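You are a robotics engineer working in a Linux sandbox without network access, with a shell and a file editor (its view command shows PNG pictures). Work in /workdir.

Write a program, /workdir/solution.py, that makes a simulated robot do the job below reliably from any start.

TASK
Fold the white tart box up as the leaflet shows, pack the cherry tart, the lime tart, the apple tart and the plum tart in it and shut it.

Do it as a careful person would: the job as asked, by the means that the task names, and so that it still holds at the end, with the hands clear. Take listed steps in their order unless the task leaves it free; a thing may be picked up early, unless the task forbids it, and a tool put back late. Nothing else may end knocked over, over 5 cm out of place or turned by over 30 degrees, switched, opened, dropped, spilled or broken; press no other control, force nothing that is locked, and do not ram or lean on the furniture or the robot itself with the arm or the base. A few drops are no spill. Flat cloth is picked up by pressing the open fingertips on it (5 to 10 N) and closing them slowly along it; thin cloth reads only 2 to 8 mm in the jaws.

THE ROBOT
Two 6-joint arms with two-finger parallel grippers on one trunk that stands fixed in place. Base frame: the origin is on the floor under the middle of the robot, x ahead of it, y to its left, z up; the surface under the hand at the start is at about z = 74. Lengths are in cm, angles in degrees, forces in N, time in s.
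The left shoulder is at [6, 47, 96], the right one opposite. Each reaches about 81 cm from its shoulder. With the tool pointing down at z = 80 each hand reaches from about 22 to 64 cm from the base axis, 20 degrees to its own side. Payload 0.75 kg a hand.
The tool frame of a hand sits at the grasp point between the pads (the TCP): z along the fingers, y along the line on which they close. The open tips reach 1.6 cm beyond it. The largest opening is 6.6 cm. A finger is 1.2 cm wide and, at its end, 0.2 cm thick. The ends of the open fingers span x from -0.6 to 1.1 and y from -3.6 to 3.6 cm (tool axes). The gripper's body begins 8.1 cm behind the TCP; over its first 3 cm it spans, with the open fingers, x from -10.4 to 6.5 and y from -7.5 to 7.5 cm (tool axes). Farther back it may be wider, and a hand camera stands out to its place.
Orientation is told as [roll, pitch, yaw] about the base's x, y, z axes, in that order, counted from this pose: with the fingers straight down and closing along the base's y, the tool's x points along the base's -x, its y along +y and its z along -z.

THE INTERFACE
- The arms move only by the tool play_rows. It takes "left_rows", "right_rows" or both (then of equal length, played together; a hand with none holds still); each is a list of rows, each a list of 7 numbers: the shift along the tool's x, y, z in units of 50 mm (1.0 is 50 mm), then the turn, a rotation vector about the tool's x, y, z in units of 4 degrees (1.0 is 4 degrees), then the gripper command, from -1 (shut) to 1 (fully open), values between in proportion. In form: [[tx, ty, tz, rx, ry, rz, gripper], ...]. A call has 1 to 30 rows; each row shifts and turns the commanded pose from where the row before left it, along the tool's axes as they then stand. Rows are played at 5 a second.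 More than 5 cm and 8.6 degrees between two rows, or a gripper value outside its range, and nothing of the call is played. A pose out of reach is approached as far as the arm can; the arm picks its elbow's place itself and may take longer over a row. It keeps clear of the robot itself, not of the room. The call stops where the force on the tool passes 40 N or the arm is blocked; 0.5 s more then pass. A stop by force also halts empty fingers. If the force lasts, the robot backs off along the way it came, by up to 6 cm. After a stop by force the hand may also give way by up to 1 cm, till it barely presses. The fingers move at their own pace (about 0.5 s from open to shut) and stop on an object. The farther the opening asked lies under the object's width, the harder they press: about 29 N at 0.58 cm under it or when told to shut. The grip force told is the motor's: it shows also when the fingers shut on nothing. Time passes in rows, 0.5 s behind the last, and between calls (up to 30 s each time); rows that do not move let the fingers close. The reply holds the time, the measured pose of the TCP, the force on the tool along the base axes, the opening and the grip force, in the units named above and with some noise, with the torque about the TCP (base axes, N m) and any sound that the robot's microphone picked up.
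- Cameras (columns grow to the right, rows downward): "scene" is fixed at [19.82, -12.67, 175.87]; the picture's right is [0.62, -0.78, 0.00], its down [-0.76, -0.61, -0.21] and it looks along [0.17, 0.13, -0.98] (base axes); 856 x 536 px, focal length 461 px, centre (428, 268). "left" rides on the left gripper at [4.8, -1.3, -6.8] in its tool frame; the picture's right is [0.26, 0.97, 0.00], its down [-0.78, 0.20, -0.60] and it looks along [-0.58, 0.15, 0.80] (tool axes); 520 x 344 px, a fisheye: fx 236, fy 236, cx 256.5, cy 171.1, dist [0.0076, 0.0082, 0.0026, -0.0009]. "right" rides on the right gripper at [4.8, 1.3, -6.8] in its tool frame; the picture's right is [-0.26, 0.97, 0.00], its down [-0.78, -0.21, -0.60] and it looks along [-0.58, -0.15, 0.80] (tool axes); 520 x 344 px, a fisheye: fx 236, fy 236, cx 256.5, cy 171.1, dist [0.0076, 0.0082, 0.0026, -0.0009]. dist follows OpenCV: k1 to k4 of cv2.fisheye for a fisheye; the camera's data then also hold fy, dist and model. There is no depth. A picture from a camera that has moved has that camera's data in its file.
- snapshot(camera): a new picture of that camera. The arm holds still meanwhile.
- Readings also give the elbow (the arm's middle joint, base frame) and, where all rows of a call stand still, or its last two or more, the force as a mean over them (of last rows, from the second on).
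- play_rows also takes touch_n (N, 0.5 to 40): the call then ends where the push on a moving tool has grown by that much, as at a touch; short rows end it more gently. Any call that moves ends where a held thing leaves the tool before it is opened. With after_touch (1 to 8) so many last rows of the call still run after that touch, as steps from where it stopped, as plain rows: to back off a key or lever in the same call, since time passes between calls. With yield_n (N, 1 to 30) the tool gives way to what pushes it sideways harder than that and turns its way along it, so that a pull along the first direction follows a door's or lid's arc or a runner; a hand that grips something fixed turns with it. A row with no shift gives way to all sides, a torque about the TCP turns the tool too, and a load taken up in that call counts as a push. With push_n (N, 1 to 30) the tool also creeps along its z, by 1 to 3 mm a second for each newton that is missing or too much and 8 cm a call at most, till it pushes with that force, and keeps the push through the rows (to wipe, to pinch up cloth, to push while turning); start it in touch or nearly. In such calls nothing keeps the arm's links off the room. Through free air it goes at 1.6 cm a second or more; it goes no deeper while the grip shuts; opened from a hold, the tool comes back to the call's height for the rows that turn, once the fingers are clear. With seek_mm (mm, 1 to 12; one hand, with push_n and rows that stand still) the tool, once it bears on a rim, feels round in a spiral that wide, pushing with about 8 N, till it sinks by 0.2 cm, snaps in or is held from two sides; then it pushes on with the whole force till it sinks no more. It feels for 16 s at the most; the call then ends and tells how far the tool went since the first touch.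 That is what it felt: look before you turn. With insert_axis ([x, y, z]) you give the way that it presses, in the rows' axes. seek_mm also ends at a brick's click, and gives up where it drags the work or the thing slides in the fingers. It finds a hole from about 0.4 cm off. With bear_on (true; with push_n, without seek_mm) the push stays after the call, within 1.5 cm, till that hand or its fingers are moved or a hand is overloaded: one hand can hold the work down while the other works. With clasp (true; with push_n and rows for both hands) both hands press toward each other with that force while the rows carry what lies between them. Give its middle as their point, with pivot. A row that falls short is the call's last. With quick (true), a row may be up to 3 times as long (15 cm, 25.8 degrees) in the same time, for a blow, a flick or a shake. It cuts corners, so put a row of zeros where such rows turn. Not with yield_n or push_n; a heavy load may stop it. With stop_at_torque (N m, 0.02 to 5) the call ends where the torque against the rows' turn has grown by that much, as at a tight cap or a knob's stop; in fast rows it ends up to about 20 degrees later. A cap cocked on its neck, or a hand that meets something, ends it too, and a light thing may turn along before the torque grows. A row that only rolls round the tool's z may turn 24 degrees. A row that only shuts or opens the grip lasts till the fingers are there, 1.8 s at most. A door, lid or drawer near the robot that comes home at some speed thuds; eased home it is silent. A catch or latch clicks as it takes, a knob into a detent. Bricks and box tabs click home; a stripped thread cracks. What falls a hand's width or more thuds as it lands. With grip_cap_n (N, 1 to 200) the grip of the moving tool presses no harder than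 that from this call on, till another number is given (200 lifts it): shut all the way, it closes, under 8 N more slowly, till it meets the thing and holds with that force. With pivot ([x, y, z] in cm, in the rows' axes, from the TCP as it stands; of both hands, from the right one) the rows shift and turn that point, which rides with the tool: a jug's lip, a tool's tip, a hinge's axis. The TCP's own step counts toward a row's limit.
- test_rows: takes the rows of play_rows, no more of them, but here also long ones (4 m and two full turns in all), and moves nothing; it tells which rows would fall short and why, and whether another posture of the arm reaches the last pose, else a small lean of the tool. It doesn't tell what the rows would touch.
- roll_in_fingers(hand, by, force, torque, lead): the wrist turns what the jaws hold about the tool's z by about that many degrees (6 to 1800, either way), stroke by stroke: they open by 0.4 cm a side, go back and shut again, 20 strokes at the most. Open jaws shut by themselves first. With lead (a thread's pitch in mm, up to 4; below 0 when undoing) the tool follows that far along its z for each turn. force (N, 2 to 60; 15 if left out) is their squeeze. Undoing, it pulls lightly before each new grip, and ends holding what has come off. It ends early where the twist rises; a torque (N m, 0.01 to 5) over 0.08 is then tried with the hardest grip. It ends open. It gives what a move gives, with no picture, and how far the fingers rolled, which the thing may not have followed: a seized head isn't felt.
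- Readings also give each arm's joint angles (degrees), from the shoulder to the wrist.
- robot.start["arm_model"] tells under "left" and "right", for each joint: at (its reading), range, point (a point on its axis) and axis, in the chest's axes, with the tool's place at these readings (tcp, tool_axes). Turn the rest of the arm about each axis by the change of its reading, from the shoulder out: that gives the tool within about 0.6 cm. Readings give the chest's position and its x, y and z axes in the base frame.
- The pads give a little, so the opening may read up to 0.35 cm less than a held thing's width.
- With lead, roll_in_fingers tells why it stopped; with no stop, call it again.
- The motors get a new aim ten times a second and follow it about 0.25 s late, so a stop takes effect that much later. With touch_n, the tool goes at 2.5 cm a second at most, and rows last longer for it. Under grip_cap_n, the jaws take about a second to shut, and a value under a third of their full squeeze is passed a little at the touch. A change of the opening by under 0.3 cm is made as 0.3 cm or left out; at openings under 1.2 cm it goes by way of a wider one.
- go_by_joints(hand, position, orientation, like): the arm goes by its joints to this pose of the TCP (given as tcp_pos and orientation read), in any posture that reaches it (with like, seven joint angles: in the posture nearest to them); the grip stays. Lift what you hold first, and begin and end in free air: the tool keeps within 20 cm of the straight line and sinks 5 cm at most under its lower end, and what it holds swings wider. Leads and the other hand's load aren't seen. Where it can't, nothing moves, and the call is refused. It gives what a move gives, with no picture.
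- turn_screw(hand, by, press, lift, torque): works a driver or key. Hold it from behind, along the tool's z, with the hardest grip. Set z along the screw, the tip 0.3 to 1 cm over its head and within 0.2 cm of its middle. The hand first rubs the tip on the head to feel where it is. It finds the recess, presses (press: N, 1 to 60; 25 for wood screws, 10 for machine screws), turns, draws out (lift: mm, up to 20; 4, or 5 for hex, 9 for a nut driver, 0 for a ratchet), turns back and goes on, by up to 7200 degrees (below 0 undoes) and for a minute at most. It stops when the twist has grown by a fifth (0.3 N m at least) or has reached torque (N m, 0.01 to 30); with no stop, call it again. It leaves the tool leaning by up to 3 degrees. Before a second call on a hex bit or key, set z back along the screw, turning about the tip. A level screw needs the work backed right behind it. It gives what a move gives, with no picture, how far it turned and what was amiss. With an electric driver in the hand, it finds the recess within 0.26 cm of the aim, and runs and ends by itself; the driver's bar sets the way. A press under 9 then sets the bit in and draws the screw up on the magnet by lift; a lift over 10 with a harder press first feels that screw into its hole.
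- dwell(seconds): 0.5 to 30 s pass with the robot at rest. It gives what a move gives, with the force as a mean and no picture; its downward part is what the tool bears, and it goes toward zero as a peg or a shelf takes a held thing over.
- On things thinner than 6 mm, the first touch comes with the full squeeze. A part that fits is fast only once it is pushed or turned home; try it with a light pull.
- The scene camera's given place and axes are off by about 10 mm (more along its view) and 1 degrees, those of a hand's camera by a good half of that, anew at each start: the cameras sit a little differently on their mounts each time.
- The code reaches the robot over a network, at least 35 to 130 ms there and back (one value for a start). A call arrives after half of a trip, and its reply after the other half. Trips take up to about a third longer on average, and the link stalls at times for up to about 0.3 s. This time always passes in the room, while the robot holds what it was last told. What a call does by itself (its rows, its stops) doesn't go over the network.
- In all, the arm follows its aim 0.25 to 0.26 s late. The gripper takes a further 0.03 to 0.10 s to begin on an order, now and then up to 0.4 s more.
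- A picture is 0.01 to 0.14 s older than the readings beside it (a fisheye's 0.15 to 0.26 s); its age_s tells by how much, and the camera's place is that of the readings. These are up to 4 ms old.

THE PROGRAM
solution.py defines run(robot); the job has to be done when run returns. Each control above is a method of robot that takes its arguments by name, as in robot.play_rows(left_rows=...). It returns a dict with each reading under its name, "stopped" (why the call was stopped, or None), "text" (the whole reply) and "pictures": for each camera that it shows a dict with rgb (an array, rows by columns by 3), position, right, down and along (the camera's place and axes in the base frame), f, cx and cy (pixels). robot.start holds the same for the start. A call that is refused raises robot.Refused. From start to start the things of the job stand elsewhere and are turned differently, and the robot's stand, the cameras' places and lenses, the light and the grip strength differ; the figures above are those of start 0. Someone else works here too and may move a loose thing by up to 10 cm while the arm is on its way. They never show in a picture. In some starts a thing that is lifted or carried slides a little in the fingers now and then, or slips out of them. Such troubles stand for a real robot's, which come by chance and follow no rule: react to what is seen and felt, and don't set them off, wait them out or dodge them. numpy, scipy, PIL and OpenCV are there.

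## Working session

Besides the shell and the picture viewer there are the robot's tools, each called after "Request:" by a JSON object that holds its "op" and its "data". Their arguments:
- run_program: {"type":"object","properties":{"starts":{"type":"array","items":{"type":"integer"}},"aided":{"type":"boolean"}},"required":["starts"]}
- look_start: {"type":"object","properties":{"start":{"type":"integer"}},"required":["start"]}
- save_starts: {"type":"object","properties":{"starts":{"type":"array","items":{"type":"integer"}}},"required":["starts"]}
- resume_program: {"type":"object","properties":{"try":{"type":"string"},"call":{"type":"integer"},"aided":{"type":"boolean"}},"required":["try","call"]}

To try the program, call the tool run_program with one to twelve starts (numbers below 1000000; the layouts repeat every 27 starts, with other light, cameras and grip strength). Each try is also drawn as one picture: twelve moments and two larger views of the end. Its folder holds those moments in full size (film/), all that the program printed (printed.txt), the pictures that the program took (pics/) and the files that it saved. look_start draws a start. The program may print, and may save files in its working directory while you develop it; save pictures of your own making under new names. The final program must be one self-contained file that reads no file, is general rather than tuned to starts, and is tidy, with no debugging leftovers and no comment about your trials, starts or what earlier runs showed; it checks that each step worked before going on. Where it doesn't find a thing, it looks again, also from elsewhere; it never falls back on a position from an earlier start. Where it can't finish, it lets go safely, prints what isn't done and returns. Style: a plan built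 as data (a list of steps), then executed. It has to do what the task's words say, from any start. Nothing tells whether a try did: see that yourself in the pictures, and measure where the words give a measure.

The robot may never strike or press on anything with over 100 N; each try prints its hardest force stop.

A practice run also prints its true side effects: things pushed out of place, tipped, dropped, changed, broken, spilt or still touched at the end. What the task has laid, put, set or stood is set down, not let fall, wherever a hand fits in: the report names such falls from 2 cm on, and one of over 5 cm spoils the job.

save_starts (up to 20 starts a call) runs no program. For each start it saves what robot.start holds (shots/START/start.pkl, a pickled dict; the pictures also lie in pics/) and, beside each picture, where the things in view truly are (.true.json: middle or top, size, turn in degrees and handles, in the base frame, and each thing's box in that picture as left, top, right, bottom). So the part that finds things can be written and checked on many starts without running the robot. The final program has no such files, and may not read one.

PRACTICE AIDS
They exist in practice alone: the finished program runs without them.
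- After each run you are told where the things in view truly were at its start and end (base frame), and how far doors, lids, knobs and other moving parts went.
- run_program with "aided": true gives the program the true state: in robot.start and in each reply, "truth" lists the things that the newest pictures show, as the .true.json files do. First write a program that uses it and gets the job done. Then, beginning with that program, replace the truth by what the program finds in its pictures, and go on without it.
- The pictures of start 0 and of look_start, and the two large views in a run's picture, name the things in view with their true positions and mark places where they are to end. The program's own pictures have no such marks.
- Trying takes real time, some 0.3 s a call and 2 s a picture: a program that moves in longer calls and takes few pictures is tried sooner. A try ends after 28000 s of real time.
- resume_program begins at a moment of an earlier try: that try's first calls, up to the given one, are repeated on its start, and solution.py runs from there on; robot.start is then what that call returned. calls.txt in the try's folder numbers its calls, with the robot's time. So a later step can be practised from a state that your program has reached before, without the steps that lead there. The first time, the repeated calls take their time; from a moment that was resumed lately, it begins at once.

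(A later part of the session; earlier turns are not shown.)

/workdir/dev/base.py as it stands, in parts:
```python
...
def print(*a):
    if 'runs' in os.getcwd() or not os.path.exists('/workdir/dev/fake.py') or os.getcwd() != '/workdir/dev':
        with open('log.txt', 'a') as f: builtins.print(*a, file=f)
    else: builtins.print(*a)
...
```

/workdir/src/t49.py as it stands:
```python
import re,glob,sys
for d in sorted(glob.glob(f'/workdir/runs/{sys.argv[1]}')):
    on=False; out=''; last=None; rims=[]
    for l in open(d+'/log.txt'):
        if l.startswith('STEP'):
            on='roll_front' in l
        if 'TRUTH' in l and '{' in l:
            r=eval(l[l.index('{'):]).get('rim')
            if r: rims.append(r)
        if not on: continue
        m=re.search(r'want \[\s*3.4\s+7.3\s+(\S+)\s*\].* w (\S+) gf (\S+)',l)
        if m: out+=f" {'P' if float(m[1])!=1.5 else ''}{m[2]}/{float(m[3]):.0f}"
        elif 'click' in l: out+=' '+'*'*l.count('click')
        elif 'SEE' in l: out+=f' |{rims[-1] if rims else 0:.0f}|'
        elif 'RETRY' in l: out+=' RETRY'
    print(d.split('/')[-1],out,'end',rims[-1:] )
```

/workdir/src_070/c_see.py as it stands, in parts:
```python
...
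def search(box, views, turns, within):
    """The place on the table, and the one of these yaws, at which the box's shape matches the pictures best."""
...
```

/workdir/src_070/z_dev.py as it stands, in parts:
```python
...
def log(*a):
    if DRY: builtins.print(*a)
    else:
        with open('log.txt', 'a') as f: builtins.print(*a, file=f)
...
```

```bash
cd /workdir/src && python3 t49.py '070_*'; python3 t49.py '069_*'; cat h_lid.py i_plan.py
```

```text
070_start1080  |1| P0.92/26 0.96/6 ** |78| end [81.4]
070_start1081  |1| P1.4/15 P0.79/23 0.94/5 ** |78| end [82.6]
070_start1082  |6| P0.85/23 0.81/23 0.83/23 0.83/22 0.83/23 0.83/23 0.84/24 0.84/24 |40| P0.84/14 0.84/14 ** |78| end [82.4]
070_start1084  |1| P0.82/25 0.82/26 0.82/26 0.82/26 0.82/26 0.82/26 0.82/33 0.9/6 |34| P0.82/33 0.86/7 ** |79| end [87.7]
070_start1086  |1| P0.78/33 0.92/7 ** |79| end [82.2]
070_start1087  |2| P0.82/24 0.91/5 ** |79| end [85.8]
070_start1088  |1| P1.06/16 1.04/6 0.83/24 0.89/5 ** |80| end [87.0]
070_start1092  |1| P1.17/22 P0.82/24 0.91/4 ** |78| end [82.1]
070_start1094  |1| P1.92/18 P0.82/22 0.93/6 ** |80| end [85.7]
070_start1096  |1| P0.82/26 0.88/6 ** |78| end [83.3]
070_start1097  |1| P0.83/31 0.91/7 ** |78| end [81.9]
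070_start1105  |7| P1.91/30 P0.82/28 0.94/6 ** |79| end [86.3]
069_start10  |3| P0.9/32 0.8/26 0.8/26 0.8/26 0.82/26 0.82/26 0.8/33 0.9/6 |37| P0.8/33 0.88/7 ** |78| end [83.9]
069_start11  |1| P1.33/17 P0.83/22 0.94/4 ** |82| end [91.3]
069_start13  |1| P0.79/28 0.9/6 ** |80| end [84.6]
069_start15  |3| P0.8/31 0.86/7 ** |78| end [83.2]
069_start18  |1| P1.05/26 1.01/6 ** |80| end [82.6]
069_start20  |1| P0.95/25 1.01/5 ** |79| end [88.4]
069_start22  |3| P1.73/22 P0.82/26 0.82/26 0.82/26 0.82/25 0.82/26 0.82/26 0.82/26 0.82/26 |35| P0.8/33 0.88/6 ** |78| end [82.0]
069_start23  |1| P0.82/33 0.9/7 ** |78| end [88.6]
069_start25  |1| P0.8/32 0.9/7 ** |78| end [78.4]
069_start3  |1| P0.94/22 0.98/5 ** |78| end [88.2]
069_start5  |6| P2.02/28 P0.78/33 0.9/7 ** |78| end [84.6]
069_start9  |1| P0.8/30 0.89/6 ** |78| end [84.0]
from g_pack import *  # dev


# ---------------------------------------------------------------- the lid

TUCK = 112
LID_REACH = 20.35    # from the back wall's crease to the flap's, with both flat
SHUT = {'back': 89, 'lid': 92, 'flap': 87}


def lid_folds(job):
    """Folds of the back wall, the lid and its flap to try."""
    flap = np.clip(job.box.fold['flap'], 45, 60)
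    open_ones = [{'back': back, 'lid': lid, 'flap': flap} for back in range(0, 91, 10)
                 for lid in range(-36, min(back + 25, 73), 12) if lid >= -back - 4 and (lid >= 0 or back < 60)]
    ajar = [{'back': 85, 'lid': lid, 'flap': flap} for lid, flap in ((77, 92), (84, 92), (84, 40), (90, 10))]
    return open_ones + ajar + [SHUT]


def lid_angle(box):
    """How far the lid's end has come round the back wall's crease."""
    R, t = box.frames['lid']
    _, v, z = box.local(R @ [0, -28.5, 0] + t)
    return atan2(z, -8.15 - v)


def pin_rim(job, other):
    """Pin the box by its rim, and bring the back hand to the pose `other`."""
    front = job.hand(1)
    job.travel(**{front: pinning(job, 6.8, 8), OTHER[front]: other})
    job.arms.go({front: [pinning(job, 6.8, 5.4), pinning(job, 6.8, 5.2, 14)]}, step=2, rest=1)


def raise_lid(job):
    """Swing the lid up by a wing, so that it stays high enough for a finger to get under it."""
    front, back = job.hand(1), job.hand(-1)
    start, top, end = np.array([[job.box.fold['back'], job.box.fold['lid']], [78, 4], [28, 0]])

    def on_wing(folds, width, out=0.0):
        wall, lid, depth = folds[0], sum(folds), 2.0 + out
        return Stance(job.box, 90, 90, max(44 - lid, -25)).at(
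            -7.65, -8.15 - 5.1 * cos(wall) - 9.5 * cos(lid) + depth * sin(lid),
            CARD / 2 + 5.1 * sin(wall) + 9.5 * sin(lid) + depth * cos(lid), width)

    pin_rim(job, on_wing(start, 3, 5))
    job.arms.go({back: [on_wing(start, 3)]}, step=2, rest=1)
    job.arms.go({back: [on_wing(start, 0)] * 5 + [on_wing(folds, 0) for folds in np.linspace(start, top, 17)]},
                rest=2, grip_cap_n=14)
    job.view(front)  # log
    job.arms.go({back: [on_wing(folds, 0) for folds in np.linspace(top, end, 8)] + [on_wing(end, 2.5)] * 3
                 + [on_wing(end, 2.5, 4)]})
    job.view(front)  # log
    job.arms.go({front: [pinning(job, 6.8, 5.6), pinning(job, 8, 9)]}, step=2)
    job.box = job.box.but({'back': 25, 'lid': 0})


def pusher(job, v, z, lean, width, push=(0, 0, 0), u=-1.5):
    """The back hand, with its upper fingertip at (v, z)."""
    return Stance(job.box, 0, 90, lean).at(u, v, z, width, (0, 1, 0), push)


def closing(job, angle, behind=0.0, above=0.0):
    """The back hand with one finger behind the back wall and the other on the lid, which is folded by this angle."""
    return pusher(job, -8.3 + 6.1 * sin(angle) - behind, WALL + 6.1 * cos(angle) + above, min(93 - angle, 60), 6.4,
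                  (0, 1.5 * cos(angle), -1.5 * sin(angle)))


def swing_lid(job):
    """Push the back wall upright and the lid most of the way over, while the front hand pins the box."""
    back, start = job.hand(-1), lid_angle(job.box)

    def lifting(radius, angle, along, lean, width):
        return pusher(job, -8.15 - radius * cos(angle), CARD / 2 + radius * sin(angle), lean, width,
                      (0, along * sin(angle), along * cos(angle)))

    def under_edge(angle, lean, off=0.0):
        slope = lean - 18
        return pusher(job, -8.15 - LID_REACH * cos(angle) + 3.5 * sin(slope) - off,
                      LID_REACH * sin(angle) - 3.5 * cos(slope) + 0.6 * off, lean, 0.1, u=-5.5)

    if start < 42:
        way = [under_edge(start, 32, 3), under_edge(start, 45, 0.9), under_edge(start + 3, 47),
               under_edge((start + 49) / 2, 48), under_edge(46, 48), lifting(17, 52, 1.5, 48, 3)]
    else:
        way = [lifting(17, min(start - 15, 55), 0, 48, 3)]
    way += [lifting(15, 65, 2, 52, 6.4), lifting(13, 78, 2, 56, 6.4)] + [closing(job, angle) for angle in (0, 15, 30)]
    pin_rim(job, Pose(way[0].p, way[0].R, (0, 0, 2), way[0].width))
    job.arms.go({back: way}, step=1.5, grip_cap_n=200)
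    job.view(OTHER[back])  # log
    job.arms.go({back: [closing(job, angle) for angle in (38, 46, 54, 61)]}, step=1)
    job.view(OTHER[back])  # log
    job.arms.go({OTHER[back]: [pinning(job, 6.8, 5.9), pinning(job, 12, 7.5), pinning(job, 13, 13)]}, step=2)


def cover_lid(job, angle):
    """Bring the back hand onto a lid that is nearly down."""
    back = job.hand(-1)
    job.travel(**{back: closing(job, angle, 2, 4), OTHER[back]: pinning(job, 13, 13)})
    job.arms.go({back: [closing(job, angle, 2), closing(job, angle)]}, step=1, grip_cap_n=200)


def tuck_flap(job, start):
    """Pinch the flap in toward the lid, which is folded by `start`, and lead it down behind the front wall."""
    front, back, flap = job.hand(1), job.hand(-1), min(job.box.fold['flap'], 90)

    def tucking(angle, fold, inward=0.0, above=0.0):
        def on_lid(s, out):
            return np.array([-8.15 + s * sin(angle) - out * cos(angle) - inward,
                             5.25 + s * cos(angle) + out * sin(angle) + above])

        upper = on_lid(np.interp(fold, (70, 110), (14.3, 13.7)), CARD / 2)
        lower = on_lid(15.25 + 2.5 * cos(fold) + CARD / 2 * sin(fold), CARD / 2 * cos(fold) - 2.5 * sin(fold))
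        across = lower - upper
        lean = atan2(-across[1], across[0])
        return Stance(job.box, 0, -90, lean).at(1.5, *lower, np.linalg.norm(across), (0, 1, 0),
                                                (0, -1.5 * (inward > 0), -1.0 * (above == 0)))

    job.arms.go({front: [tucking(start, flap, above=4.5)]}, step=2, rest=2)
    job.view(front)  # log
    job.arms.go({front: [tucking(start - 2, flap, above=1), tucking(start, flap)]}, step=1)
    job.view(back)  # log
    job.arms.go({front: [tucking(start, *both) for both in np.linspace((flap, 0), (TUCK, 0.5), 5)[1:]]}, step=0.5)
    for inward in (0.5, 1.0, 1.5):
        job.arms.settle(front, tucking(max(start, 69), TUCK, inward), within=0.25, step=0.5)
        job.view(back)  # log
        tucked = tucking(78, TUCK - 4, inward)
        job.arms.go({front: [tucking(max(start, 73), TUCK, inward), tucked],
                     back: [closing(job, max(start - 4, 66)), closing(job, 72)]}, step=0.5, rest=1)
        job.view(back)  # log
        went_in = job.arms[front].miss(tucked)[2] > -0.7
        job.arms.go({back: [closing(job, 80 if went_in else 62)]}, step=0.5)
        if went_in:
            break
    job.arms.go({front: [Pose(tucked.p, tucked.R, (0, 0, 2)), Pose(tucked.p, tucked.R, (0, 0, 6))]}, step=1)
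    job.arms[front].trim = np.zeros(3)
    job.view(front)  # log
    return went_in


def press_lid(job):
    """Press the lid home, its flap being in."""
    front, back = job.hand(1), job.hand(-1)

    def pressing(z, down=0.0):
        return Stance(job.box, 0, -90, 28).at(1.5, 6.0, z, 0.1, push=-down * Z, rows=3)

    job.arms.go({back: [closing(job, 85), closing(job, 90), closing(job, 90)]}, step=0.3)
    job.view(front)  # log
    job.arms.go({front: [pressing(9.5), pressing(6.5), pressing(5.2, 4)]}, step=1)
    job.view(back)  # log
    job.arms.go({front: [pressing(5.6), pressing(12)]}, step=2)


def shut_lid(job):
    """Bring the lid over and tuck its flap in, until it stays shut."""
    def shut():
        job.travel(**{job.hand(1): Stance(job.box, -90, -90, 25).at(-2, 17, 13, WIDE),
                      job.hand(-1): Stance(job.box, 50, 50, 10).at(-11, -24, 19, WIDE)})
        job.look([job.view(side) for side in SIGN], [lid_folds(job)])
        return job.box.fold['back'] + job.box.fold['lid'] > 174 and job.box.fold['flap'] > 65

    for _ in until(shut, 6, 'the lid would not stay shut'):
        over = job.box.fold['back'] + job.box.fold['lid'] - 90
        if lid_angle(job.box) < 12:
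            drag_box(job, job.bench(2.8))
            raise_lid(job)
            continue
        if over < 60:
            swing_lid(job)
        else:
            cover_lid(job, min(over, 72))
        if tuck_flap(job, np.clip(over, 66, 74)):
            press_lid(job)
        job.arms.go({job.hand(-1): [pusher(job, -3, 8, 8, 6.4), pusher(job, -4.5, 12, 10, 6.4)]}, step=2, rest=2)
        job.view(job.hand(-1))  # log
from h_lid import *  # dev


# ---------------------------------------------------------------- the plan

RETRIES = 5


class Step:
    """One entry of the plan: what is to be done, the function that does it, and that function's settings."""

    def __init__(self, task, action, **settings):
        self.task, self.action, self.settings = task, action, settings


PLAN = [
    Step('find the blank', find_box),
    Step('find the tarts', scout),
    Step('make room round the blank', make_room),
    Step('fold up the near side', crease_panel, name='side-', rest=80, peak=147, end=1, station=6, shift=3.5),
    Step('ease the crease of the inner wall', crease_panel, name='inner', rest=22, peak=90, end=1, station=0, shift=3),
    Step('fold up the far side', crease_panel, name='side+', rest=80, peak=147, end=1, station=6.3, shift=5.2),
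    Step('turn in the front ears', fold_ears, end=1),
    Step('turn in the back ears', fold_ears, end=-1),
    Step('roll the front wall over the ears', roll_front),
    Step('look at the empty box', Job.survey),
    *(Step(f'pack the {name} tart', pack, name=name) for name in TARTS),
    Step('look at the packed box', Job.survey),
    Step('fold the flap', crease_panel, name='flap', rest=45, peak=100, end=-1, station=0, shift=2),
    Step('fold the far wing', crease_panel, name='wing+', rest=86, peak=160, end=-1, station=-21, shift=2),
    Step('fold the near wing', crease_panel, name='wing-', rest=86, peak=160, end=-1, station=-21, shift=2),
    Step('look at the open lid', Job.survey),
    Step('shut the lid', shut_lid),
]


def attempt(job, step):
    """Carry out a step; where it is cut short, let go and take it up again from what is then seen."""
    for _ in range(RETRIES):
        try:
            return step.action(job, **step.settings)
        except Stopped as trouble:
            print(f'Trying again to {step.task}: {trouble}')
            log('   RETRY', trouble)  # log
            job.let_go()
    return step.action(job, **step.settings)


def run(robot):
    job = Job(robot)
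    for index, step in enumerate(PLAN):
        try:
            attempt(job, step)
        except (Failed, robot.Refused) as trouble:
            print(f'Giving up: {trouble}. Not done:', '; '.join(left.task for left in PLAN[index:]))
            job.let_go()
            return
    print('The box is folded, packed and shut.')
```

```bash
cd /workdir/runs && ls | tail -30; cat 070_start1080/printed.txt | tail -5; ls 070_start1080; cat ../src/st.py
```

```text
068_start17
068_start2
068_start20
068_start22
068_start25
068_start8
069_start10
069_start11
069_start13
069_start15
069_start18
069_start20
069_start22
069_start23
069_start25
069_start3
069_start5
069_start9
070_start1080
070_start1081
070_start1082
070_start1084
070_start1086
070_start1087
070_start1088
070_start1092
070_start1094
070_start1096
070_start1097
070_start1105
Trying again to pack the apple tart: the apple tart is not under the hand
calls.txt
film
film.png
log.txt
pics
printed.txt
room29.png
room398.png
snaps.pkl
solution.py
state0.pkl
state1.pkl
state10.pkl
state11.pkl
state12.pkl
state13.pkl
state14.pkl
state15.pkl
state16.pkl
state17.pkl
state18.pkl
state19.pkl
state2.pkl
state20.pkl
state21.pkl
state3.pkl
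state4.pkl
state5.pkl
state6.pkl
state7.pkl
state8.pkl
state9.pkl
# st.py RUNPREFIX : one line per step
import sys,re,glob
for d in sorted(glob.glob(f'/workdir/runs/{sys.argv[1]}*')):
    print('==',d.split('/')[-1]); T={}; name=None; out=''; box=''
    for l in open(d+'/log.txt'):
        if l.startswith('STEP'):
            if out: print(out[:330])
            w=l.split(); name=w[7].strip("[',") if len(w)>7 else None; out=f"{w[1]}@{w[4]} {' '.join(w[6:8]).strip(',')}:".replace("['",'').replace("'",'').replace('crease_panel ','').replace('[]','')
        elif 'TRUTH' in l:
            t=l.split('TRUTH')[1]; i=t.index('{'); T=T|{name:0}|eval(t[i:]) if name and eval(t[i:]) else T; b=eval(t[:i]); box=b or box
        elif 'SEE' in l:
            d=eval(l[l.index('{'):l.index('}')+1]); sh=float(l.split()[-1])
            if name in T or name in d: out+=f" {T.get(name,0):.0f}"+(f"(see {d.get(name,0):.0f})" if abs(d.get(name,0)-T.get(name,0))>4 else '')
            else: out+=' .'
            if sh<.55: out+=f'[share {sh}]'
        elif 'stroke' in l: w=l.split(); out+=f" <{w[2]},{w[3]}>"
        elif 'RETRY' in l or 'FAILED' in l or 'left the tool' in l: out+=' !'+l.strip()[:60] if 'left the tool' not in l else ' ~'
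        elif 'heard' in l: out+=' *'+re.search(r'heard[^\'"]*',l)[0][6:46]
        elif 'ASIDE' in l: out+=' '+' '.join(l.split()[1:])
        elif 'SET' in l: out+=' set'
    print(out[:330])
```

```bash
cd /workdir/src && cat d_job.py | sed -n 1,260p
```

```text
from c_tart import *  # dev
log = print  # dev


# ---------------------------------------------------------------- looking and getting about

TIP_X, TIP_HALF, TIP_Z = 0.45, 0.5, 1.6
SIGN = {'left': 1, 'right': -1}
APART = 2.5    # the least gap between the hands


def facing(camera_heading, lean_heading=0.0, lean=0.0):
    """Tool axes with the hand's camera tipped toward one heading and the fingers leaning toward another."""
    return rot(heading(lean_heading - 90), lean) @ rot(Z, camera_heading) @ TOOL_DOWN


def fingertip(R, finger=0, width=0.0):
    """The lowest place of a finger's end (finger: +1 or -1 along the tool's y, 0 for between them)."""
    return np.array([TIP_X - TIP_HALF * np.clip(R[2, 0] / 0.05, -1, 1), finger * width / 2, TIP_Z])


def raised(pose, z):
    """The same pose with the TCP no lower than z."""
    return Pose(np.r_[pose.p[:2], max(pose.p[2], z)], pose.R, (0, 0, 0), pose.width)


class Stance:
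    """A way to hold the hand, in the box's axes: where its camera looks, and where and how far its fingers lean."""

    def __init__(self, box, look, toward=0.0, lean=0.0):
        self.box, self.R = box, facing(box.bearing(look), box.bearing(toward), lean)

    def at(self, u, v, z, width, finger=(0, 0, 0), push=(0, 0, 0), command=None, rows=1):
        """The end of the finger on the side `finger` (or the place between the two) is at (u, v, z)."""
        which = np.sign(np.round(self.R[:, 1] @ self.box.R @ finger, 3))
        return Pose(self.box.point(u, v, z), self.R, fingertip(self.R, which, width),
                    width if command is None else command, self.box.R @ push, rows)


class Job:
    """The robot, and what it knows of the box."""

    def __init__(self, robot):
        self.robot = robot
        self.arms = Arms(robot)
        self.stand = Stand()
        self.box = None
        self.edge = None
        self.tarts = {}    # where the loose tarts stand on the table
        self.packed = {}    # (u, v) of those in the box
        self.elbow_room = None    # how far each place on the table is from anything in the way
        self.missed = []    # poses of a hand in which it failed to take a tart

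    def hand(self, end):
        """The hand that is nearer to the box's front (end = 1) or to its lid (end = -1)."""
        return 'left' if end == self.box.flip else 'right'

    def bench(self, shift=2.0, whole=False, nearest=39.5):
        """A place for the box where the hands reach it.

        shift: how far from the robot's middle toward the front hand; whole: with the near panels over the table too.
        """
        x = max(self.edge + 14, nearest) if whole else np.clip(self.edge + 9, nearest, 41)
        return Box(x, shift * self.box.flip, 180 * round(self.box.yaw / 180))

    def tip(self, side):
        """(u, v, z) of the place between a hand's fingertips."""
        p, R = self.arms[side].true_pose()
        return self.box.local(p + R @ fingertip(R))

    def view(self, camera):
        picture = self.robot.snapshot(camera=camera)['pictures'][camera]
        return View(picture, self.stand if camera == 'scene' else self.arms[camera])

    def match(self, box, views, scans):
        """The box near this one that fits the pictures best, and the share of its outline that was found."""
        doubt = {name: 1.5 for name, angle in box.fold.items() if abs(angle) > 2} | {'place': 1.5, 'yaw': 3}
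        doubt |= {name: 6 for folds in scans for name in folds[0]}
        for reaches in ((24, 16, 10, 6), (10, 6, 4, 3, 3)):
            for folds in scans:
                box = scan(box, views, folds, self.edge)
            box, share = fit(box, views, doubt, reaches)
        log('   SEE', np.array([box.x, box.y, box.yaw]), {k: round(float(v), 1) for k, v in box.fold.items() if abs(v) > .9}, round(share, 2))  # log
        return box, share

    def look(self, views, scans=()):
        """Bring the box up to date from new pictures. scans: lists of folds to try, for what may have moved far."""
        box, share = self.match(self.box, views, scans)
        if share < SURE:
            views = views + [self.view('scene')]
            found = search(self.box, views, self.box.yaw + np.arange(-32, 33, 4), 13)
            box, share = max((box, share), self.match(found, views, scans), key=lambda result: result[1])
        if share < TRUST:
            raise Stopped('the box is not to be seen as it should be')
        self.box = box

    def room(self, side, way):
        """The least room that a hand has on its way, from the box and from the other hand."""
        other = self.arms[OTHER[side]]
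        least = np.inf
        for p, R, width, *_ in way:
            middles, radii = hand_spheres(p, R, width)
            least = min(least, (self.box.distance(middles) - radii).min(),
                        hand_gap((p, R, width), (*other.want, other.width)) + 1 - APART, ease(side, p, R) + 2)
        return least

    def way_to(self, side, pose):
        """Poses that take a hand to `pose` over whatever is in between."""
        arm = self.arms[side]
        here, best = arm.here(), (-np.inf, None)
        for z in TABLE + np.array([8, 11, 14, 18, 22, 27]):
            up, over = raised(here, z), raised(pose, z)
            over.swing = True
            way = ([up] if here.p[2] < z - 0.5 else []) + [over]
            room = self.room(side, arm.route(way, 3, 10)[int(max(z - here.p[2], 0) / 3):])
            way += [pose] if pose.p[2] < z else []
            if room > best[0] + 0.3:
                best = room, way
            if room > 1.5:
                break
        return best[1]

    def travel(self, **poses):
        """Take hands to these poses: together, or one after the other where they would come too close."""
        pace = {'step': 4.5, 'turn': 8}
        for side in poses:
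            self.arms[side].trim = np.zeros(3)
        ways = {side: self.way_to(side, pose) for side, pose in poses.items()}
        if len(ways) == 2:
            one, two = (self.arms[side].route(way, **pace) for side, way in ways.items())
            if min(hand_gap(one[min(i, len(one) - 1)][:3], two[min(i, len(two) - 1)][:3])
                   for i in range(max(len(one), len(two)))) < APART:
                for side in sorted(ways, key=lambda side: -self.room(side, self.arms[side].route(ways[side], **pace))):
                    self.travel(**{side: poses[side]})
                return
        self.arms.go(ways, rest=2, **pace)
        for side in ways:
            if self.arms[side].adrift:
                self.arms.anchor(side)

    def let_go(self):
        """Open both hands, lift them from wherever they are, and take up their commands anew."""
        for side, arm in self.arms.arm.items():
            for _ in range(3):
                here = Pose(*arm.want, (0, 0, 0), min(arm.opening + 1.2, WIDE), rows=2)
                back = Pose(here.p, here.R, (0, 0, 4), here.width)
                try:
                    self.arms.go({side: [here, back, raised(back, TABLE + 13)]}, step=1, rest=2)
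                    self.arms.anchor(side)
                    break
                except Stopped:
                    continue

    def parked(self, side):
        """Out of the other hand's way, with the box in view."""
        point = np.array([27, 31 * SIGN[side], TABLE + 20])
        toward = self.box.point(0, 0) - point
        return Pose(point, facing(atan2(toward[1], toward[0])), width=WIDE)

    def park(self, *sides):
        poses = {side: self.parked(side) for side in sides}
        poses = {side: pose for side, pose in poses.items() if np.linalg.norm(pose.p - self.arms[side].want[0]) > 2}
        if poses:
            self.travel(**poses)

    def survey(self, scans=()):
        """Look at the box from above both of its ends."""
        self.travel(**{self.hand(end): Stance(self.box, -90 * end, -90 * end, 10).at(-2, 11 * end, 13, WIDE)
                       for end in (1, -1)})
        self.look([self.view(side) for side in SIGN], scans)


def until(done, tries, complaint):
    """Ask for one try after another until done() says so."""
    for count in range(tries):
        if done():
            return
        yield count
    if not done():
        raise Failed(complaint)


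def find_box(job):
    """Find the flat blank, and learn from it where the hands and the cameras really are."""
    if job.box is not None:
        job.park(*SIGN)
    views = [job.view(camera) for camera in ('scene', *SIGN)]
    doubt = {'place': 3, 'yaw': 6}
    job.box, _ = fit(search(Box(45, 0, 0), views[:1], range(-90, 270, 6), 24), views[:1], doubt)
    middle = np.clip(job.box.point(0, -6)[1], -6, 6)
    for side in SIGN:
        job.arms.anchor(side)
    for x, y, z, camera, lean_heading, lean in ((33, 15, 11, -15, 0, 0), (44, 13, 9, -80, 0, 30),
                                                (37, 14, 9, -100, 180, 25), (48, 15, 11, -165, -45, 15)):
        job.travel(**{side: Pose([x, middle + y * sign, TABLE + z], facing(camera * sign, lean_heading * sign, lean))
                      for side, sign in SIGN.items()})
        views += [job.view(side) for side in SIGN]
    balance(job.box, views)
    log('   GAINS', job.stand.gains, *(job.arms[h].gains for h in SIGN))  # log
    job.box, share = fit(job.box, views, doubt, (40, 30, 30, 20, 20, 14, 9, 6, 4, 3, 3), learn=True)
    log('   CAL', np.array([job.box.x, job.box.y, job.box.yaw]), round(share, 2), *(job.arms[h].errors.round(1) for h in SIGN))  # log
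    if share < SURE:
        raise Stopped('the flat blank is not to be seen')
```

```bash
cd /workdir/src && cat z_dev.py; grep -n "^STEP" ../runs/070_start1082/log.txt; awk '/^STEP 8/,/^STEP 9/' ../runs/070_start1082/log.txt | cut -c1-220 | sed -n 1,60p
```

```text
# ================================================================ dev harness
import os, pickle, builtins, time, json
np.set_printoptions(precision=2, suppress=True, linewidth=220)
DRY = os.getcwd().startswith('/workdir/src')
def log(*a):
    if DRY: builtins.print(*a)
    else:
        with open('log.txt', 'a') as f: builtins.print(*a, file=f)
def start_no():
    try: return int(os.getcwd().split('start')[-1])
    except Exception: return int(os.environ.get('START', 0))
NAMES = {'front':'front wall','rim':'wall top','inner':'inner wall','back':'back wall','lid':'lid','flap':'lid flap',
 'side+':'left side','side-':'right side','wing+':'left lid wing','wing-':'right lid wing',
 'front ear+':'left front ear','front ear-':'right front ear','back ear+':'left back ear','back ear-':'right back ear'}
class Spy:
    """logs every call"""
    def __init__(s, robot, n=0):
        s.r = robot; s.start = robot.start; s.n = n; s.Refused = getattr(robot, 'Refused', Exception); s.last = s.moved = robot.start; s.truth = {}; s.frame = None
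        s.note(robot.start)
    def note(s, r):
        s.seen = {t['name']: t for t in r.get('truth') or []}; s.truth.update(s.seen)
    def play_rows(s, **k):
        r = s.r.play_rows(**k); s.n += 1; s.last = s.moved = r
        extra = [l for l in r['text'].split('\n') if not l.startswith(('clock', 'left_', 'right_', 'chest', 'left joints', 'right joints', 'stops so'))]
        if extra: log('   !!', extra)
        return r
    def snapshot(s, camera):
        r = s.r.snapshot(camera=camera); s.n += 1; s.note(r)
        if s.seen:
            b = s.seen.get('white tart box')
            log(f'   [{s.n}] {camera} TRUTH', b and (b['centre'], b['yaw'] % 360 - 180, b['tilt']),
                {k: s.seen['white tart box ' + v]['now'] for k, v in NAMES.items() if abs(s.seen.get('white tart box ' + v, {'now': 0})['now']) > .9})
        if not DRY:
            with open('snaps.pkl', 'ab') as f: pickle.dump((s.n, camera, {k: v for k, v in (s.moved | r).items() if k not in ('text', 'arm_model')}), f)
        return r
    def __getattr__(s, name):
        def call(**k):
            r = getattr(s.r, name)(**k); s.n += 1; s.last = r; return r
        return call
def cheat(job):
    T = job.robot.truth
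    job.box = job.box.but({k: T['white tart box ' + v]['now'] for k, v in NAMES.items() if 'white tart box ' + v in T})
_go = Arms.go
def spy_go(self, poses, step=3.5, turn=7.0, rest=0, **options):
    spy = self.robot
    ways = {h: self[h].route(poses[h], step, turn) if h in poses else [(*self[h].want, self[h].width, 0, 0)] for h in SHOULDER}
    n = max(map(len, ways.values()))
    g = min((hand_gap(*(w[min(i, len(w) - 1)][:3] for w in ways.values())), i) for i in range(n))
    if g[0] < 2.3: log('   !!GAP', spy.n + 1, np.round(g, 1))
    for h in poses:
        e = min((ease(h, *w[:2]), i) for i, w in enumerate(ways[h]))
        if e[0] < 0: log('   !!EASE', spy.n + 1, h, np.round(e, 1), joints_for(h, *ways[h][e[1]][:2]))
        f = min((lambda P, r: (P[42:, 2] - r[42:]).min() - 74)(*hand_spheres(*w[:3])) for w in ways[h])
        if f < .5: log('   !!FLOOR', spy.n + 1, h, round(f, 1))
    ok = None
    try: _go(self, poses, step, turn, rest, **options)
    except Stopped as e: ok = e
    box = spy.frame() if spy.frame else Box(0, 0, 0); B, c = box.R, box.point(0, 0)
    for h in poses:
        a = self[h]; tip = poses[h][-1].tip; p, R = a.true_pose(); w = poses[h][-1]
        f = lambda p, R: B.T @ (p + R @ tip - c)
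        log(f"[{spy.n}] t={spy.last['clock']:.0f} {h[0]} want {f(w.p, w.R)} off {f(p, R) - f(w.p, w.R)} r {(B.T @ np.degrees(logm(R @ w.R.T))).round(1)} F {(B.T @ a.force).round(0)} T {(B.T @ a.torque)} w {a.opening} gf {spy.last[h + '_finger_force']}")
    if ok: raise ok
Arms.go = spy_go
class Pick(pickle.Pickler):
    def persistent_id(self, obj): return obj.__name__ if isinstance(obj, type) and obj.__module__ == __name__ else None
class Unpick(pickle.Unpickler):
    def persistent_load(self, name): return globals()[name]
def dev_run(robot, plan, resume=None, stop=None):
    """resume=(folder, step): go on from the state saved before that step"""
    first = 0
    if resume:
        first = resume[1]; n, job = Unpick(open(f'/workdir/runs/{resume[0]}/state{first}.pkl', 'rb')).load()
        spy = Spy(robot, n); job.robot = job.arms.robot = spy; job.arms.__dict__.setdefault('clicks', 0)
        for a in job.arms.arm.values(): a.__dict__.setdefault('trim', np.zeros(3)); a.__dict__.setdefault('tip', np.zeros(3)); a.__dict__.setdefault('told', a.want); a.__dict__.setdefault('adrift', False); a.__dict__.setdefault('gains', np.ones(3, np.float32))
        job.stand.__dict__.setdefault('gains', np.ones(3, np.float32))
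        for k, v in dict(tarts={}, missed=[], packed=[], elbow_room=None, edge=24).items(): job.__dict__.setdefault(k, v)
        if isinstance(job.packed, list): job.packed = {n: job.box.local(np.r_[job.tarts.pop(n), 74])[:2] for n in job.packed}
    else:
        spy = Spy(robot); job = Job(spy)
    spy.frame = lambda: job.box or Box(0, 0, 0)
    def save(k):
        job.robot = job.arms.robot = None
        with open('/tmp/state.pkl' if DRY else f'state{k}.pkl', 'wb') as f: Pick(f).dump((spy.n, job))
        job.robot = job.arms.robot = spy
    for k, step in list(enumerate(plan))[first:stop]:
        save(k); log(f'STEP {k} after call {spy.n} t={spy.last["clock"]:.0f}', step.action.__name__, list(step.settings.values()))
        try: attempt(job, step)
        except Failed as e: log('FAILED', e); builtins.print('FAILED', e); job.let_go(); return
    save(k + 1); log(f'STEP {k + 1} after call {spy.n} t={spy.last["clock"]:.0f}')
def park(job, end): job.park(job.hand(end))
def peek(job): cheat(job); job.survey(); job.view('scene')
def wait(job): job.robot.dwell(seconds=10); job.view('scene')
1:STEP 0 after call 0 t=0 find_box []
23:STEP 1 after call 17 t=14 scout []
41:STEP 2 after call 29 t=28 make_room []
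61:STEP 3 after call 45 t=53 crease_panel ['side-', 80, 147, 1, 6, 3.5]
206:STEP 4 after call 158 t=207 crease_panel ['inner', 22, 90, 1, 0, 3]
260:STEP 5 after call 199 t=263 crease_panel ['side+', 80, 147, 1, 6.3, 5.2]
375:STEP 6 after call 289 t=384 fold_ears [1]
408:STEP 7 after call 314 t=440 fold_ears [-1]
434:STEP 8 after call 335 t=484 roll_front []
539:STEP 9 after call 430 t=620 survey []
545:STEP 10 after call 433 t=622 pack ['cherry']
568:STEP 11 after call 451 t=652 pack ['lime']
592:STEP 12 after call 470 t=682 pack ['apple']
615:STEP 13 after call 488 t=712 pack ['plum']
694:STEP 14 after call 553 t=805 survey []
700:STEP 15 after call 556 t=808 crease_panel ['flap', 45, 100, -1, 0, 2]
754:STEP 16 after call 597 t=864 crease_panel ['wing+', 86, 160, -1, -21, 2]
814:STEP 17 after call 643 t=924 crease_panel ['wing-', 86, 160, -1, -21, 2]
904:STEP 18 after call 712 t=1016 survey []
910:STEP 19 after call 715 t=1019 shut_lid []
970:STEP 20 after call 762 t=1098 wait []
972:STEP 21 after call 764 t=1110
STEP 8 after call 335 t=484 roll_front []
[336] t=487 l want [-2. 11. 13.] off [-0.06  0.05 -0.36] r [-0.3 -0.3  0. ] F [1. 1. 3.] T [0.1  0.05 0.01] w 6.57 gf 0.0
[336] t=487 r want [ -2. -11.  13.] off [-0.13  0.07  0.16] r [ 0.2  0.1 -0. ] F [2. 0. 2.] T [-0.04  0.   -0.07] w 6.43 gf 0.0
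   [337] left TRUTH ([41.2, 1.7, 74.2], 0.0, 0) {'inner': 35.9, 'side-': 81.0, 'front ear+': 92.3, 'front ear-': 94.1, 'back ear+': 92.9, 'back ear-': 93.6}
   [338] right TRUTH ([41.2, 1.7, 74.2], 0.0, 0) {'inner': 35.9, 'side-': 81.0, 'front ear+': 92.3, 'front ear-': 94.1, 'back ear+': 92.9, 'back ear-': 93.6}
   SEE [40.93  1.52  0.16] {'front': 1.2, 'rim': 1.5, 'inner': 31.8, 'side+': 82.2, 'front ear+': 94.6, 'back ear+': 93.0, 'side-': 81.0, 'front ear-': 92.7, 'back ear-': 92.8} 0.69
[339] t=489 l want [-13.85  29.52  21.6 ] off [ 0.22 -0.01 -0.08] r [-0.4 -0.2 -0. ] F [ 4. -3.  0.] T [-0.04 -0.07 -0.07] w 6.57 gf 0.1
[340] t=493 r want [ 0.  -5.5  2. ] off [-0.3   0.03 -0.06] r [-0.1  0.4  0.2] F [ 1. -0.  2.] T [-0.05  0.03  0.03] w 1.04 gf 0.0
[341] t=495 r want [ 0.  -5.5  0.3] off [-0.22 -0.09  0.05] r [-0.2 -0.1  0.7] F [-5. -3. 20.] T [-0.03  0.22 -0.14] w 0.94 gf 0.1
[342] t=498 l want [ 3.4 22.   6. ] off [-0.02 -0.09 -0.41] r [ 0.  -0.1  0.2] F [-3.  1.  2.] T [ 0.    0.13 -0.02] w 0.0 gf 8.7
[343] t=503 l want [3.4  6.64 8.72] off [ 0.   -0.3   0.07] r [-0.8 -0.   0. ] F [-5.  5.  4.] T [-0.08  0.02 -0.09] w 5.07 gf 0.7
   [344] right TRUTH ([41.2, 1.7, 74.1], 0.0, 0) {'front': 72.8, 'rim': 7.0, 'inner': 61.1, 'side+': 82.2, 'side-': 81.0, 'front ear+': 92.3, 'front ear-': 94.1, 'back ear+': 92.8, 'back ear-': 93.6}
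[345] t=505 l want [3.4 4.1 5.4] off [-0.02 -0.18 -0.15] r [-0.5 -0.3  0.2] F [-4.  3.  6.] T [-0.19 -0.01  0.05] w 5.24 gf 1.4
   [346] right TRUTH ([41.2, 1.7, 74.1], 0.0, 0) {'front': 87.5, 'rim': 12.0, 'inner': 91.1, 'side+': 82.2, 'side-': 83.0, 'front ear+': 92.3, 'front ear-': 103.6, 'back ear+': 92.8, 'back ear-': 93.6}
[347] t=507 l want [3.4 5.2 2.5] off [ 0.24 -0.19  0.43] r [-0.5 -0.7 -0. ] F [-5.  5. 12.] T [-0.1  -0.03  0.  ] w 3.15 gf 23.8
   [348] right TRUTH ([41.2, 1.7, 74.1], 0.0, 0) {'front': 89.8, 'rim': 19.2, 'inner': 119.6, 'side+': 84.4, 'side-': 85.0, 'front ear+': 89.6, 'front ear-': 89.7, 'back ear+': 92.8, 'back ear-': 93.6}
[349] t=510 l want [3.4 7.3 1.3] off [0.23 0.02 0.86] r [-0.3 -0.6  0. ] F [-1.  3. 12.] T [0.14 0.03 0.03] w 0.85 gf 23.4
   [350] right TRUTH ([41.3, 1.7, 74.1], 0.0, 0) {'front': 90.6, 'rim': 55.9, 'inner': 122.7, 'side+': 87.4, 'side-': 87.4, 'front ear+': 90.0, 'front ear-': 90.0, 'back ear+': 92.8, 'back ear-': 93.6}
[351] t=512 l want [3.4 7.3 1.5] off [0.23 0.06 0.63] r [-0.3 -0.6  0. ] F [-5.  6.  5.] T [ 0.12 -0.2   0.02] w 0.81 gf 22.6
[352] t=518 r want [-5.3  7.6  7.5] off [0.06 0.02 0.17] r [-0.1 -0.  -0.2] F [-2. -7.  1.] T [ 0.11 -0.03 -0.03] w 0.0 gf 4.3
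[353] t=519 r want [-5.3   7.56  6.6 ] off [-0.13 -0.    0.03] r [ 0.1  0.2 -0.2] F [ 1. -1.  2.] T [-0.08  0.02  0.02] w 0.0 gf 4.0
[354] t=521 r want [-5.3   7.56  5.6 ] off [-0.09  0.09  0.39] r [ 0.4 -0.2  0.1] F [ 0. -2.  7.] T [ 0.06 -0.11  0.  ] w 0.0 gf 3.9
[355] t=522 r want [-5.3   7.56  5.6 ] off [-0.1   0.11  0.37] r [ 0.7  0.2 -0.4] F [-0. -1. 15.] T [ 0.04 -0.21  0.03] w 0.0 gf 3.5
   [356] right TRUTH ([41.3, 1.7, 74.2], 0.0, 0) {'front': 90.5, 'rim': 60.3, 'inner': 119.2, 'side+': 88.0, 'side-': 88.0, 'front ear+': 90.0, 'front ear-': 90.0, 'back ear+': 92.8, 'back ear-': 93.6}
[357] t=524 r want [-5.3   7.56  5.6 ] off [-0.12  0.11  0.35] r [ 0.8  0.5 -0.7] F [ 0. -2. 24.] T [ 0.09 -0.39  0.12] w 0.0 gf 4.0
   [358] right TRUTH ([41.3, 1.7, 74.2], 0.0, 0) {'front': 90.5, 'rim': 60.7, 'inner': 118.8, 'side+': 88.0, 'side-': 88.0, 'front ear+': 90.0, 'front ear-': 90.0, 'back ear+': 92.8, 'back ear-': 93.6}
[359] t=526 r want [-5.3   7.56  5.6 ] off [-0.13  0.11  0.33] r [ 1.   0.8 -0.9] F [ 2.  3. 28.] T [-0.03 -0.47  0.15] w 0.0 gf 4.0
   [360] right TRUTH ([41.3, 1.7, 74.2], 0.0, 0) {'front': 90.4, 'rim': 61.3, 'inner': 118.2, 'side+': 88.0, 'side-': 88.0, 'front ear+': 90.0, 'front ear-': 90.0, 'back ear+': 92.8, 'back ear-': 93.6}
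[361] t=528 r want [-5.3   7.56  5.6 ] off [-0.15  0.1   0.3 ] r [ 1.2  1.2 -1.1] F [ 4.  9. 35.] T [-0.17 -0.49  0.01] w 0.0 gf 3.8
   [362] right TRUTH ([41.3, 1.7, 74.2], 0.0, 0) {'front': 90.3, 'rim': 63.4, 'inner': 116.3, 'side+': 88.1, 'side-': 88.1, 'front ear+': 89.9, 'front ear-': 89.9, 'back ear+': 92.8, 'back ear-': 93.6}
[363] t=529 r want [-5.3   7.41  7.1 ] off [-0.09 -0.17 -0.47] r [-0.5  0.1 -0.3] F [ 1.  0. -3.] T [ 0.04  0.01 -0.02] w 0.0 gf 3.5
[364] t=531 l want [3.4 7.3 1.5] off [ 0.24 -0.03  0.58] r [-0.5 -0.7  0. ] F [-0. -1.  6.] T [0.08 0.1  0.03] w 0.83 gf 22.8
[365] t=533 l want [3.4 7.3 1.5] off [ 0.24 -0.03  0.58] r [-0.5 -0.7  0. ] F [-0.  0.  5.] T [0.08 0.1  0.02] w 0.83 gf 22.2
[366] t=534 r want [-5.3   7.56  6.6 ] off [-0.07  0.14  0.16] r [0.5 0.  0. ] F [-3. -7.  1.] T [ 0.03 -0.    0.08] w 0.0 gf 3.7
[367] t=535 r want [-5.3   7.56  6.6 ] off [-0.18  0.   -0.14] r [0.2 0.2 0.2] F [1. 3. 1.] T [-0.11  0.01  0.  ] w 0.0 gf 3.5
[368] t=536 r want [-5.3   7.56  6.6 ] off [-0.17 -0.04 -0.05] r [0.  0.2 0.1] F [-3. -7. -0.] T [ 0.1   0.03 -0.04] w 0.0 gf 4.0
[369] t=538 r want [-5.3   7.56  5.6 ] off [0.06 0.16 0.34] r [ 0.7  0.1 -0.1] F [-2. -4.  8.] T [-0.14 -0.07 -0.07] w 0.0 gf 3.5
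[370] t=539 r want [-5.3   7.56  5.6 ] off [0.05 0.18 0.32] r [ 0.8  0.3 -0.2] F [-1. -2. 14.] T [ 0.13 -0.25  0.03] w 0.0 gf 4.2
   [371] right TRUTH ([41.3, 1.7, 74.2], 0.0, 0) {'front': 90.3, 'rim': 64.5, 'inner': 115.3, 'side+': 88.1, 'side-': 88.1, 'front ear+': 89.8, 'front ear-': 89.8, 'back ear+': 92.8, 'back ear-': 93.6}
[372] t=541 r want [-5.3   7.56  5.6 ] off [0.03 0.15 0.3 ] r [ 1.   1.  -0.6] F [-0. -1. 22.] T [-0.03 -0.32  0.03] w 0.0 gf 3.9
   [373] right TRUTH ([41.3, 1.7, 74.2], 0.0, 0) {'front': 90.3, 'rim': 64.5, 'inner': 115.3, 'side+': 88.1, 'side-': 88.1, 'front ear+': 89.8, 'front ear-': 89.8, 'back ear+': 92.8, 'back ear-': 93.6}
[374] t=543 r want [-5.3   7.56  5.6 ] off [0.01 0.16 0.28] r [ 1.3  1.2 -1.1] F [-0.  0. 27.] T [ 0.11 -0.41  0.05] w 0.0 gf 3.8
   [375] right TRUTH ([41.3, 1.6, 74.2], 0.0, 0) {'front': 90.3, 'rim': 65.1, 'inner': 114.7, 'side+': 88.1, 'side-': 88.1, 'front ear+': 89.8, 'front ear-': 89.8, 'back ear+': 92.8, 'back ear-': 93.6}
[376] t=544 r want [-5.3   7.56  5.6 ] off [-0.    0.16  0.26] r [ 1.4  1.4 -1.3] F [ 3.  5. 32.] T [-0.16 -0.37  0.04] w 0.0 gf 3.4
   [377] right TRUTH ([41.3, 1.6, 74.2], 0.0, 0) {'front': 90.3, 'rim': 66.4, 'inner': 113.5, 'side+': 88.2, 'side-': 88.2, 'front ear+': 89.8, 'front ear-': 89.8, 'back ear+': 92.8, 'back ear-': 93.6}
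[378] t=546 r want [-5.3   7.42  7.1 ] off [ 0.14 -0.23 -0.47] r [-0.7  0.2  0. ] F [-0.  0. -4.] T [ 0.07 -0.01 -0.02] w 0.0 gf 3.7
[379] t=548 l want [3.4 7.3 1.5] off [ 0.24 -0.04  0.54] r [-0.5 -0.7 -0.1] F [-1.  0.  5.] T [ 0.02  0.04 -0.03] w 0.83 gf 23.1
[380] t=550 l want [3.4 7.3 1.5] off [ 0.25 -0.04  0.54] r [-0.5 -0.7 -0.1] F [-0.  0.  6.] T [ 0.02  0.02 -0.03] w 0.83 gf 22.9
[381] t=550 r want [-5.3   7.56  6.6 ] off [0.2  0.11 0.26] r [0.3 0.1 0.2] F [-3. -7.  2.] T [-0.1  -0.02 -0.02] w 0.0 gf 3.7
[382] t=552 r want [-5.3   7.56  6.6 ] off [ 0.17 -0.    0.08] r [ 0.4  0.2 -0.2] F [1. 2. 1.] T [ 0.05 -0.04  0.06] w 0.0 gf 3.7
[383] t=553 r want [-5.3   7.56  6.6 ] off [ 0.04 -0.14 -0.14] r [-0.1  0.  -0. ] F [1. 2. 1.] T [-0.11  0.04  0.02] w 0.0 gf 3.5
[384] t=554 r want [-5.3   7.56  5.6 ] off [-0.02  0.16  0.31] r [ 0.5 -0.1 -0.3] F [-0. -3.  7.] T [-0.17 -0.01 -0.03] w 0.0 gf 4.0
[385] t=556 r want [-5.3   7.56  5.6 ] off [-0.04  0.17  0.27] r [ 0.7  0.3 -0.4] F [-0. -2. 14.] T [ 0.01 -0.23  0.  ] w 0.0 gf 4.0
   [386] right TRUTH ([41.3, 1.6, 74.2], 0.0, 0) {'front': 90.1, 'rim': 67.6, 'inner': 112.3, 'side+': 88.2, 'side-': 88.2, 'front ear+': 89.7, 'front ear-': 89.7, 'back ear+': 92.8, 'back ear-': 93.6}
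[387] t=558 r want [-5.3   7.56  5.6 ] off [-0.05  0.17  0.25] r [ 1.   0.6 -0.7] F [ 3.  6. 21.] T [-0.13 -0.32  0.  ] w 0.0 gf 4.3
   [388] right TRUTH ([41.3, 1.6, 74.2], 0.0, 0) {'front': 90.1, 'rim': 67.7, 'inner': 112.2, 'side+': 88.2, 'side-': 88.2, 'front ear+': 89.7, 'front ear-': 89.7, 'back ear+': 92.8, 'back ear-': 93.6}
[389] t=560 r want [-5.3   7.56  5.6 ] off [-0.07  0.17  0.24] r [ 1.2  0.8 -0.8] F [ 2.  1. 28.] T [ 0.1  -0.47  0.15] w 0.0 gf 3.4
   [390] right TRUTH ([41.3, 1.6, 74.2], 0.0, 0) {'front': 90.1, 'rim': 68.5, 'inner': 111.5, 'side+': 88.3, 'side-': 88.3, 'front ear+': 89.7, 'front ear-': 89.7, 'back ear+': 92.8, 'back ear-': 93.6}
[391] t=561 r want [-5.3   7.56  5.6 ] off [-0.07  0.15  0.22] r [ 1.4  1.2 -1.1] F [ 3.  1. 34.] T [ 0.05 -0.55  0.1 ] w 0.0 gf 3.6
   [392] right TRUTH ([41.3, 1.6, 74.2], 0.0, 0) {'front': 90.3, 'rim': 71.2, 'inner': 108.9, 'side+': 88.4, 'side-': 88.4, 'front ear+': 89.8, 'front ear-': 89.8, 'back ear+': 92.8, 'back ear-': 93.6}
```

```bash
cd /workdir/runs && for s in 070_start1080 070_start1084 069_start25 069_start11; do echo == $s; python3 - $s <<'E'
import sys,re
t=0;out='';last=None
for l in open(sys.argv[1]+'/log.txt'):
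    m=re.search(r' t=(\d+)',l)
    if m: t=int(m[1])
    if l.startswith('STEP') and int(l.split()[1])>=8: out+=f"\n S{l.split()[1]}:"
    if 'click' in l: out+=' *'
    if 'TRUTH' in l and '{' in l:
        d=eval(l[l.index('{'):]); r=(d.get('rim'),d.get('inner'),d.get('front'))
        if r[0] and r!=last and r[0]>50: out+=f" [{t}] {r[0]}/{r[1]}/{r[2]}"; last=r
print('\n'.join(x for x in out.split('\n') if len(x)>6))
E
done
```

```text
== 070_start1080
 S8: [468] 52.7/124.7/90.6 [482] 60.3/119.1/90.5 * [484] 79.5/100.9/90.5 [486] 79.7/100.7/90.5 [494] 78.1/100.9/89.6
 S10: [502] 78.1/None/89.6 [515] 78.1/100.9/89.6 [524] 78.1/101.0/89.6
 S11: [552] 78.0/101.1/89.6
 S12: [606] 77.9/101.1/89.6
 S13: [612] 77.9/None/None [646] 77.9/101.1/89.6
 S15: [668] 77.8/101.2/89.6
 S17: [805] 77.7/101.3/89.6 [809] 77.7/None/None [890] 77.6/None/None
 S18: [894] 77.6/101.4/89.6
 S19: [906] 77.4/101.6/89.6 [920] 82.0/97.5/90.5 [925] 82.0/97.5/90.1 [930] 81.5/97.6/89.5 [942] 81.6/97.6/90.4 [944] 81.6/97.6/90.5 [948] 81.5/None/None [950] 81.5/97.6/None [961] 81.5/97.6/89.5 [963] 81.5/97.7/89.5 [966] 81.4/97.7/89.5
== 070_start1084
 S8: [416] 57.1/122.1/90.6 [429] 59.8/119.6/90.5 [430] 60.0/119.4/90.5 [432] 60.5/119.0/90.5 [434] 61.0/118.6/90.5 [443] 61.0/118.5/90.5 [444] 61.1/118.4/90.5 [446] 61.2/118.3/90.5 [448] 61.4/118.2/90.5 [457] 61.4/118.1/90.4 [459] 61.5/118.1/90.4 [460] 61.6/118.0/90.4 [462] 61.8/117.8/90.4 [492] 58.7/120.7/90.5 [505] 60.9/118.6/90.5 [507] 63.8/115.9/90.5 [509] 73.5/106.7/90.5 * [510] 80.3/100.1/90.5 [518] 79.2/99.9/89.5
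 S10: [547] 79.1/100.0/89.5
 S11: [552] 79.1/None/None [566] 79.1/100.0/89.5
 S12: [582] 79.1/None/89.5 [596] 79.1/100.0/89.5 [605] 79.0/100.1/89.6
 S13: [611] 79.0/None/None [687] 79.0/100.1/89.6
 S15: [709] 79.1/100.0/89.5
 S18: [884] 78.9/100.1/89.5
 S19: [896] 79.0/100.1/89.5 [910] 87.8/91.9/90.5 [914] 88.5/91.3/89.5 [919] 87.8/91.4/89.4 [931] 88.3/91.3/90.5 [933] 88.4/91.3/90.5 [937] 87.8/None/None [939] 87.8/91.4/89.4 [952] 87.7/91.5/89.4
== 069_start25
 S8: [485] 57.6/121.7/90.6 [499] 60.6/118.9/90.5 [501] 66.6/113.3/90.4 [502] 78.1/102.3/90.5 * [504] 79.8/100.6/90.5 [512] 78.5/100.5/89.6
 S11: [574] 78.4/100.6/89.6
 S13: [612] 78.4/None/None
== 069_start11
 S8: [478] 57.2/121.9/90.6 [492] 61.1/118.4/90.5 [494] 74.1/106.1/90.4 * [496] 83.3/97.2/90.5 [504] 81.8/97.3/89.5
 S10: [534] 81.7/97.4/89.5
 S13: [598] 81.7/None/None [616] 81.7/97.4/89.5 [627] 81.6/97.5/89.5
 S16: [685] 81.5/97.6/89.5
 S18: [839] 81.4/97.7/89.5
 S19: [865] 91.2/88.8/90.5 [869] 92.3/88.1/90.3 [874] 91.1/88.1/89.4 [886] 92.5/87.9/90.5 [888] 92.6/87.8/90.5 [893] 91.3/None/None [894] 91.3/87.9/89.4
```

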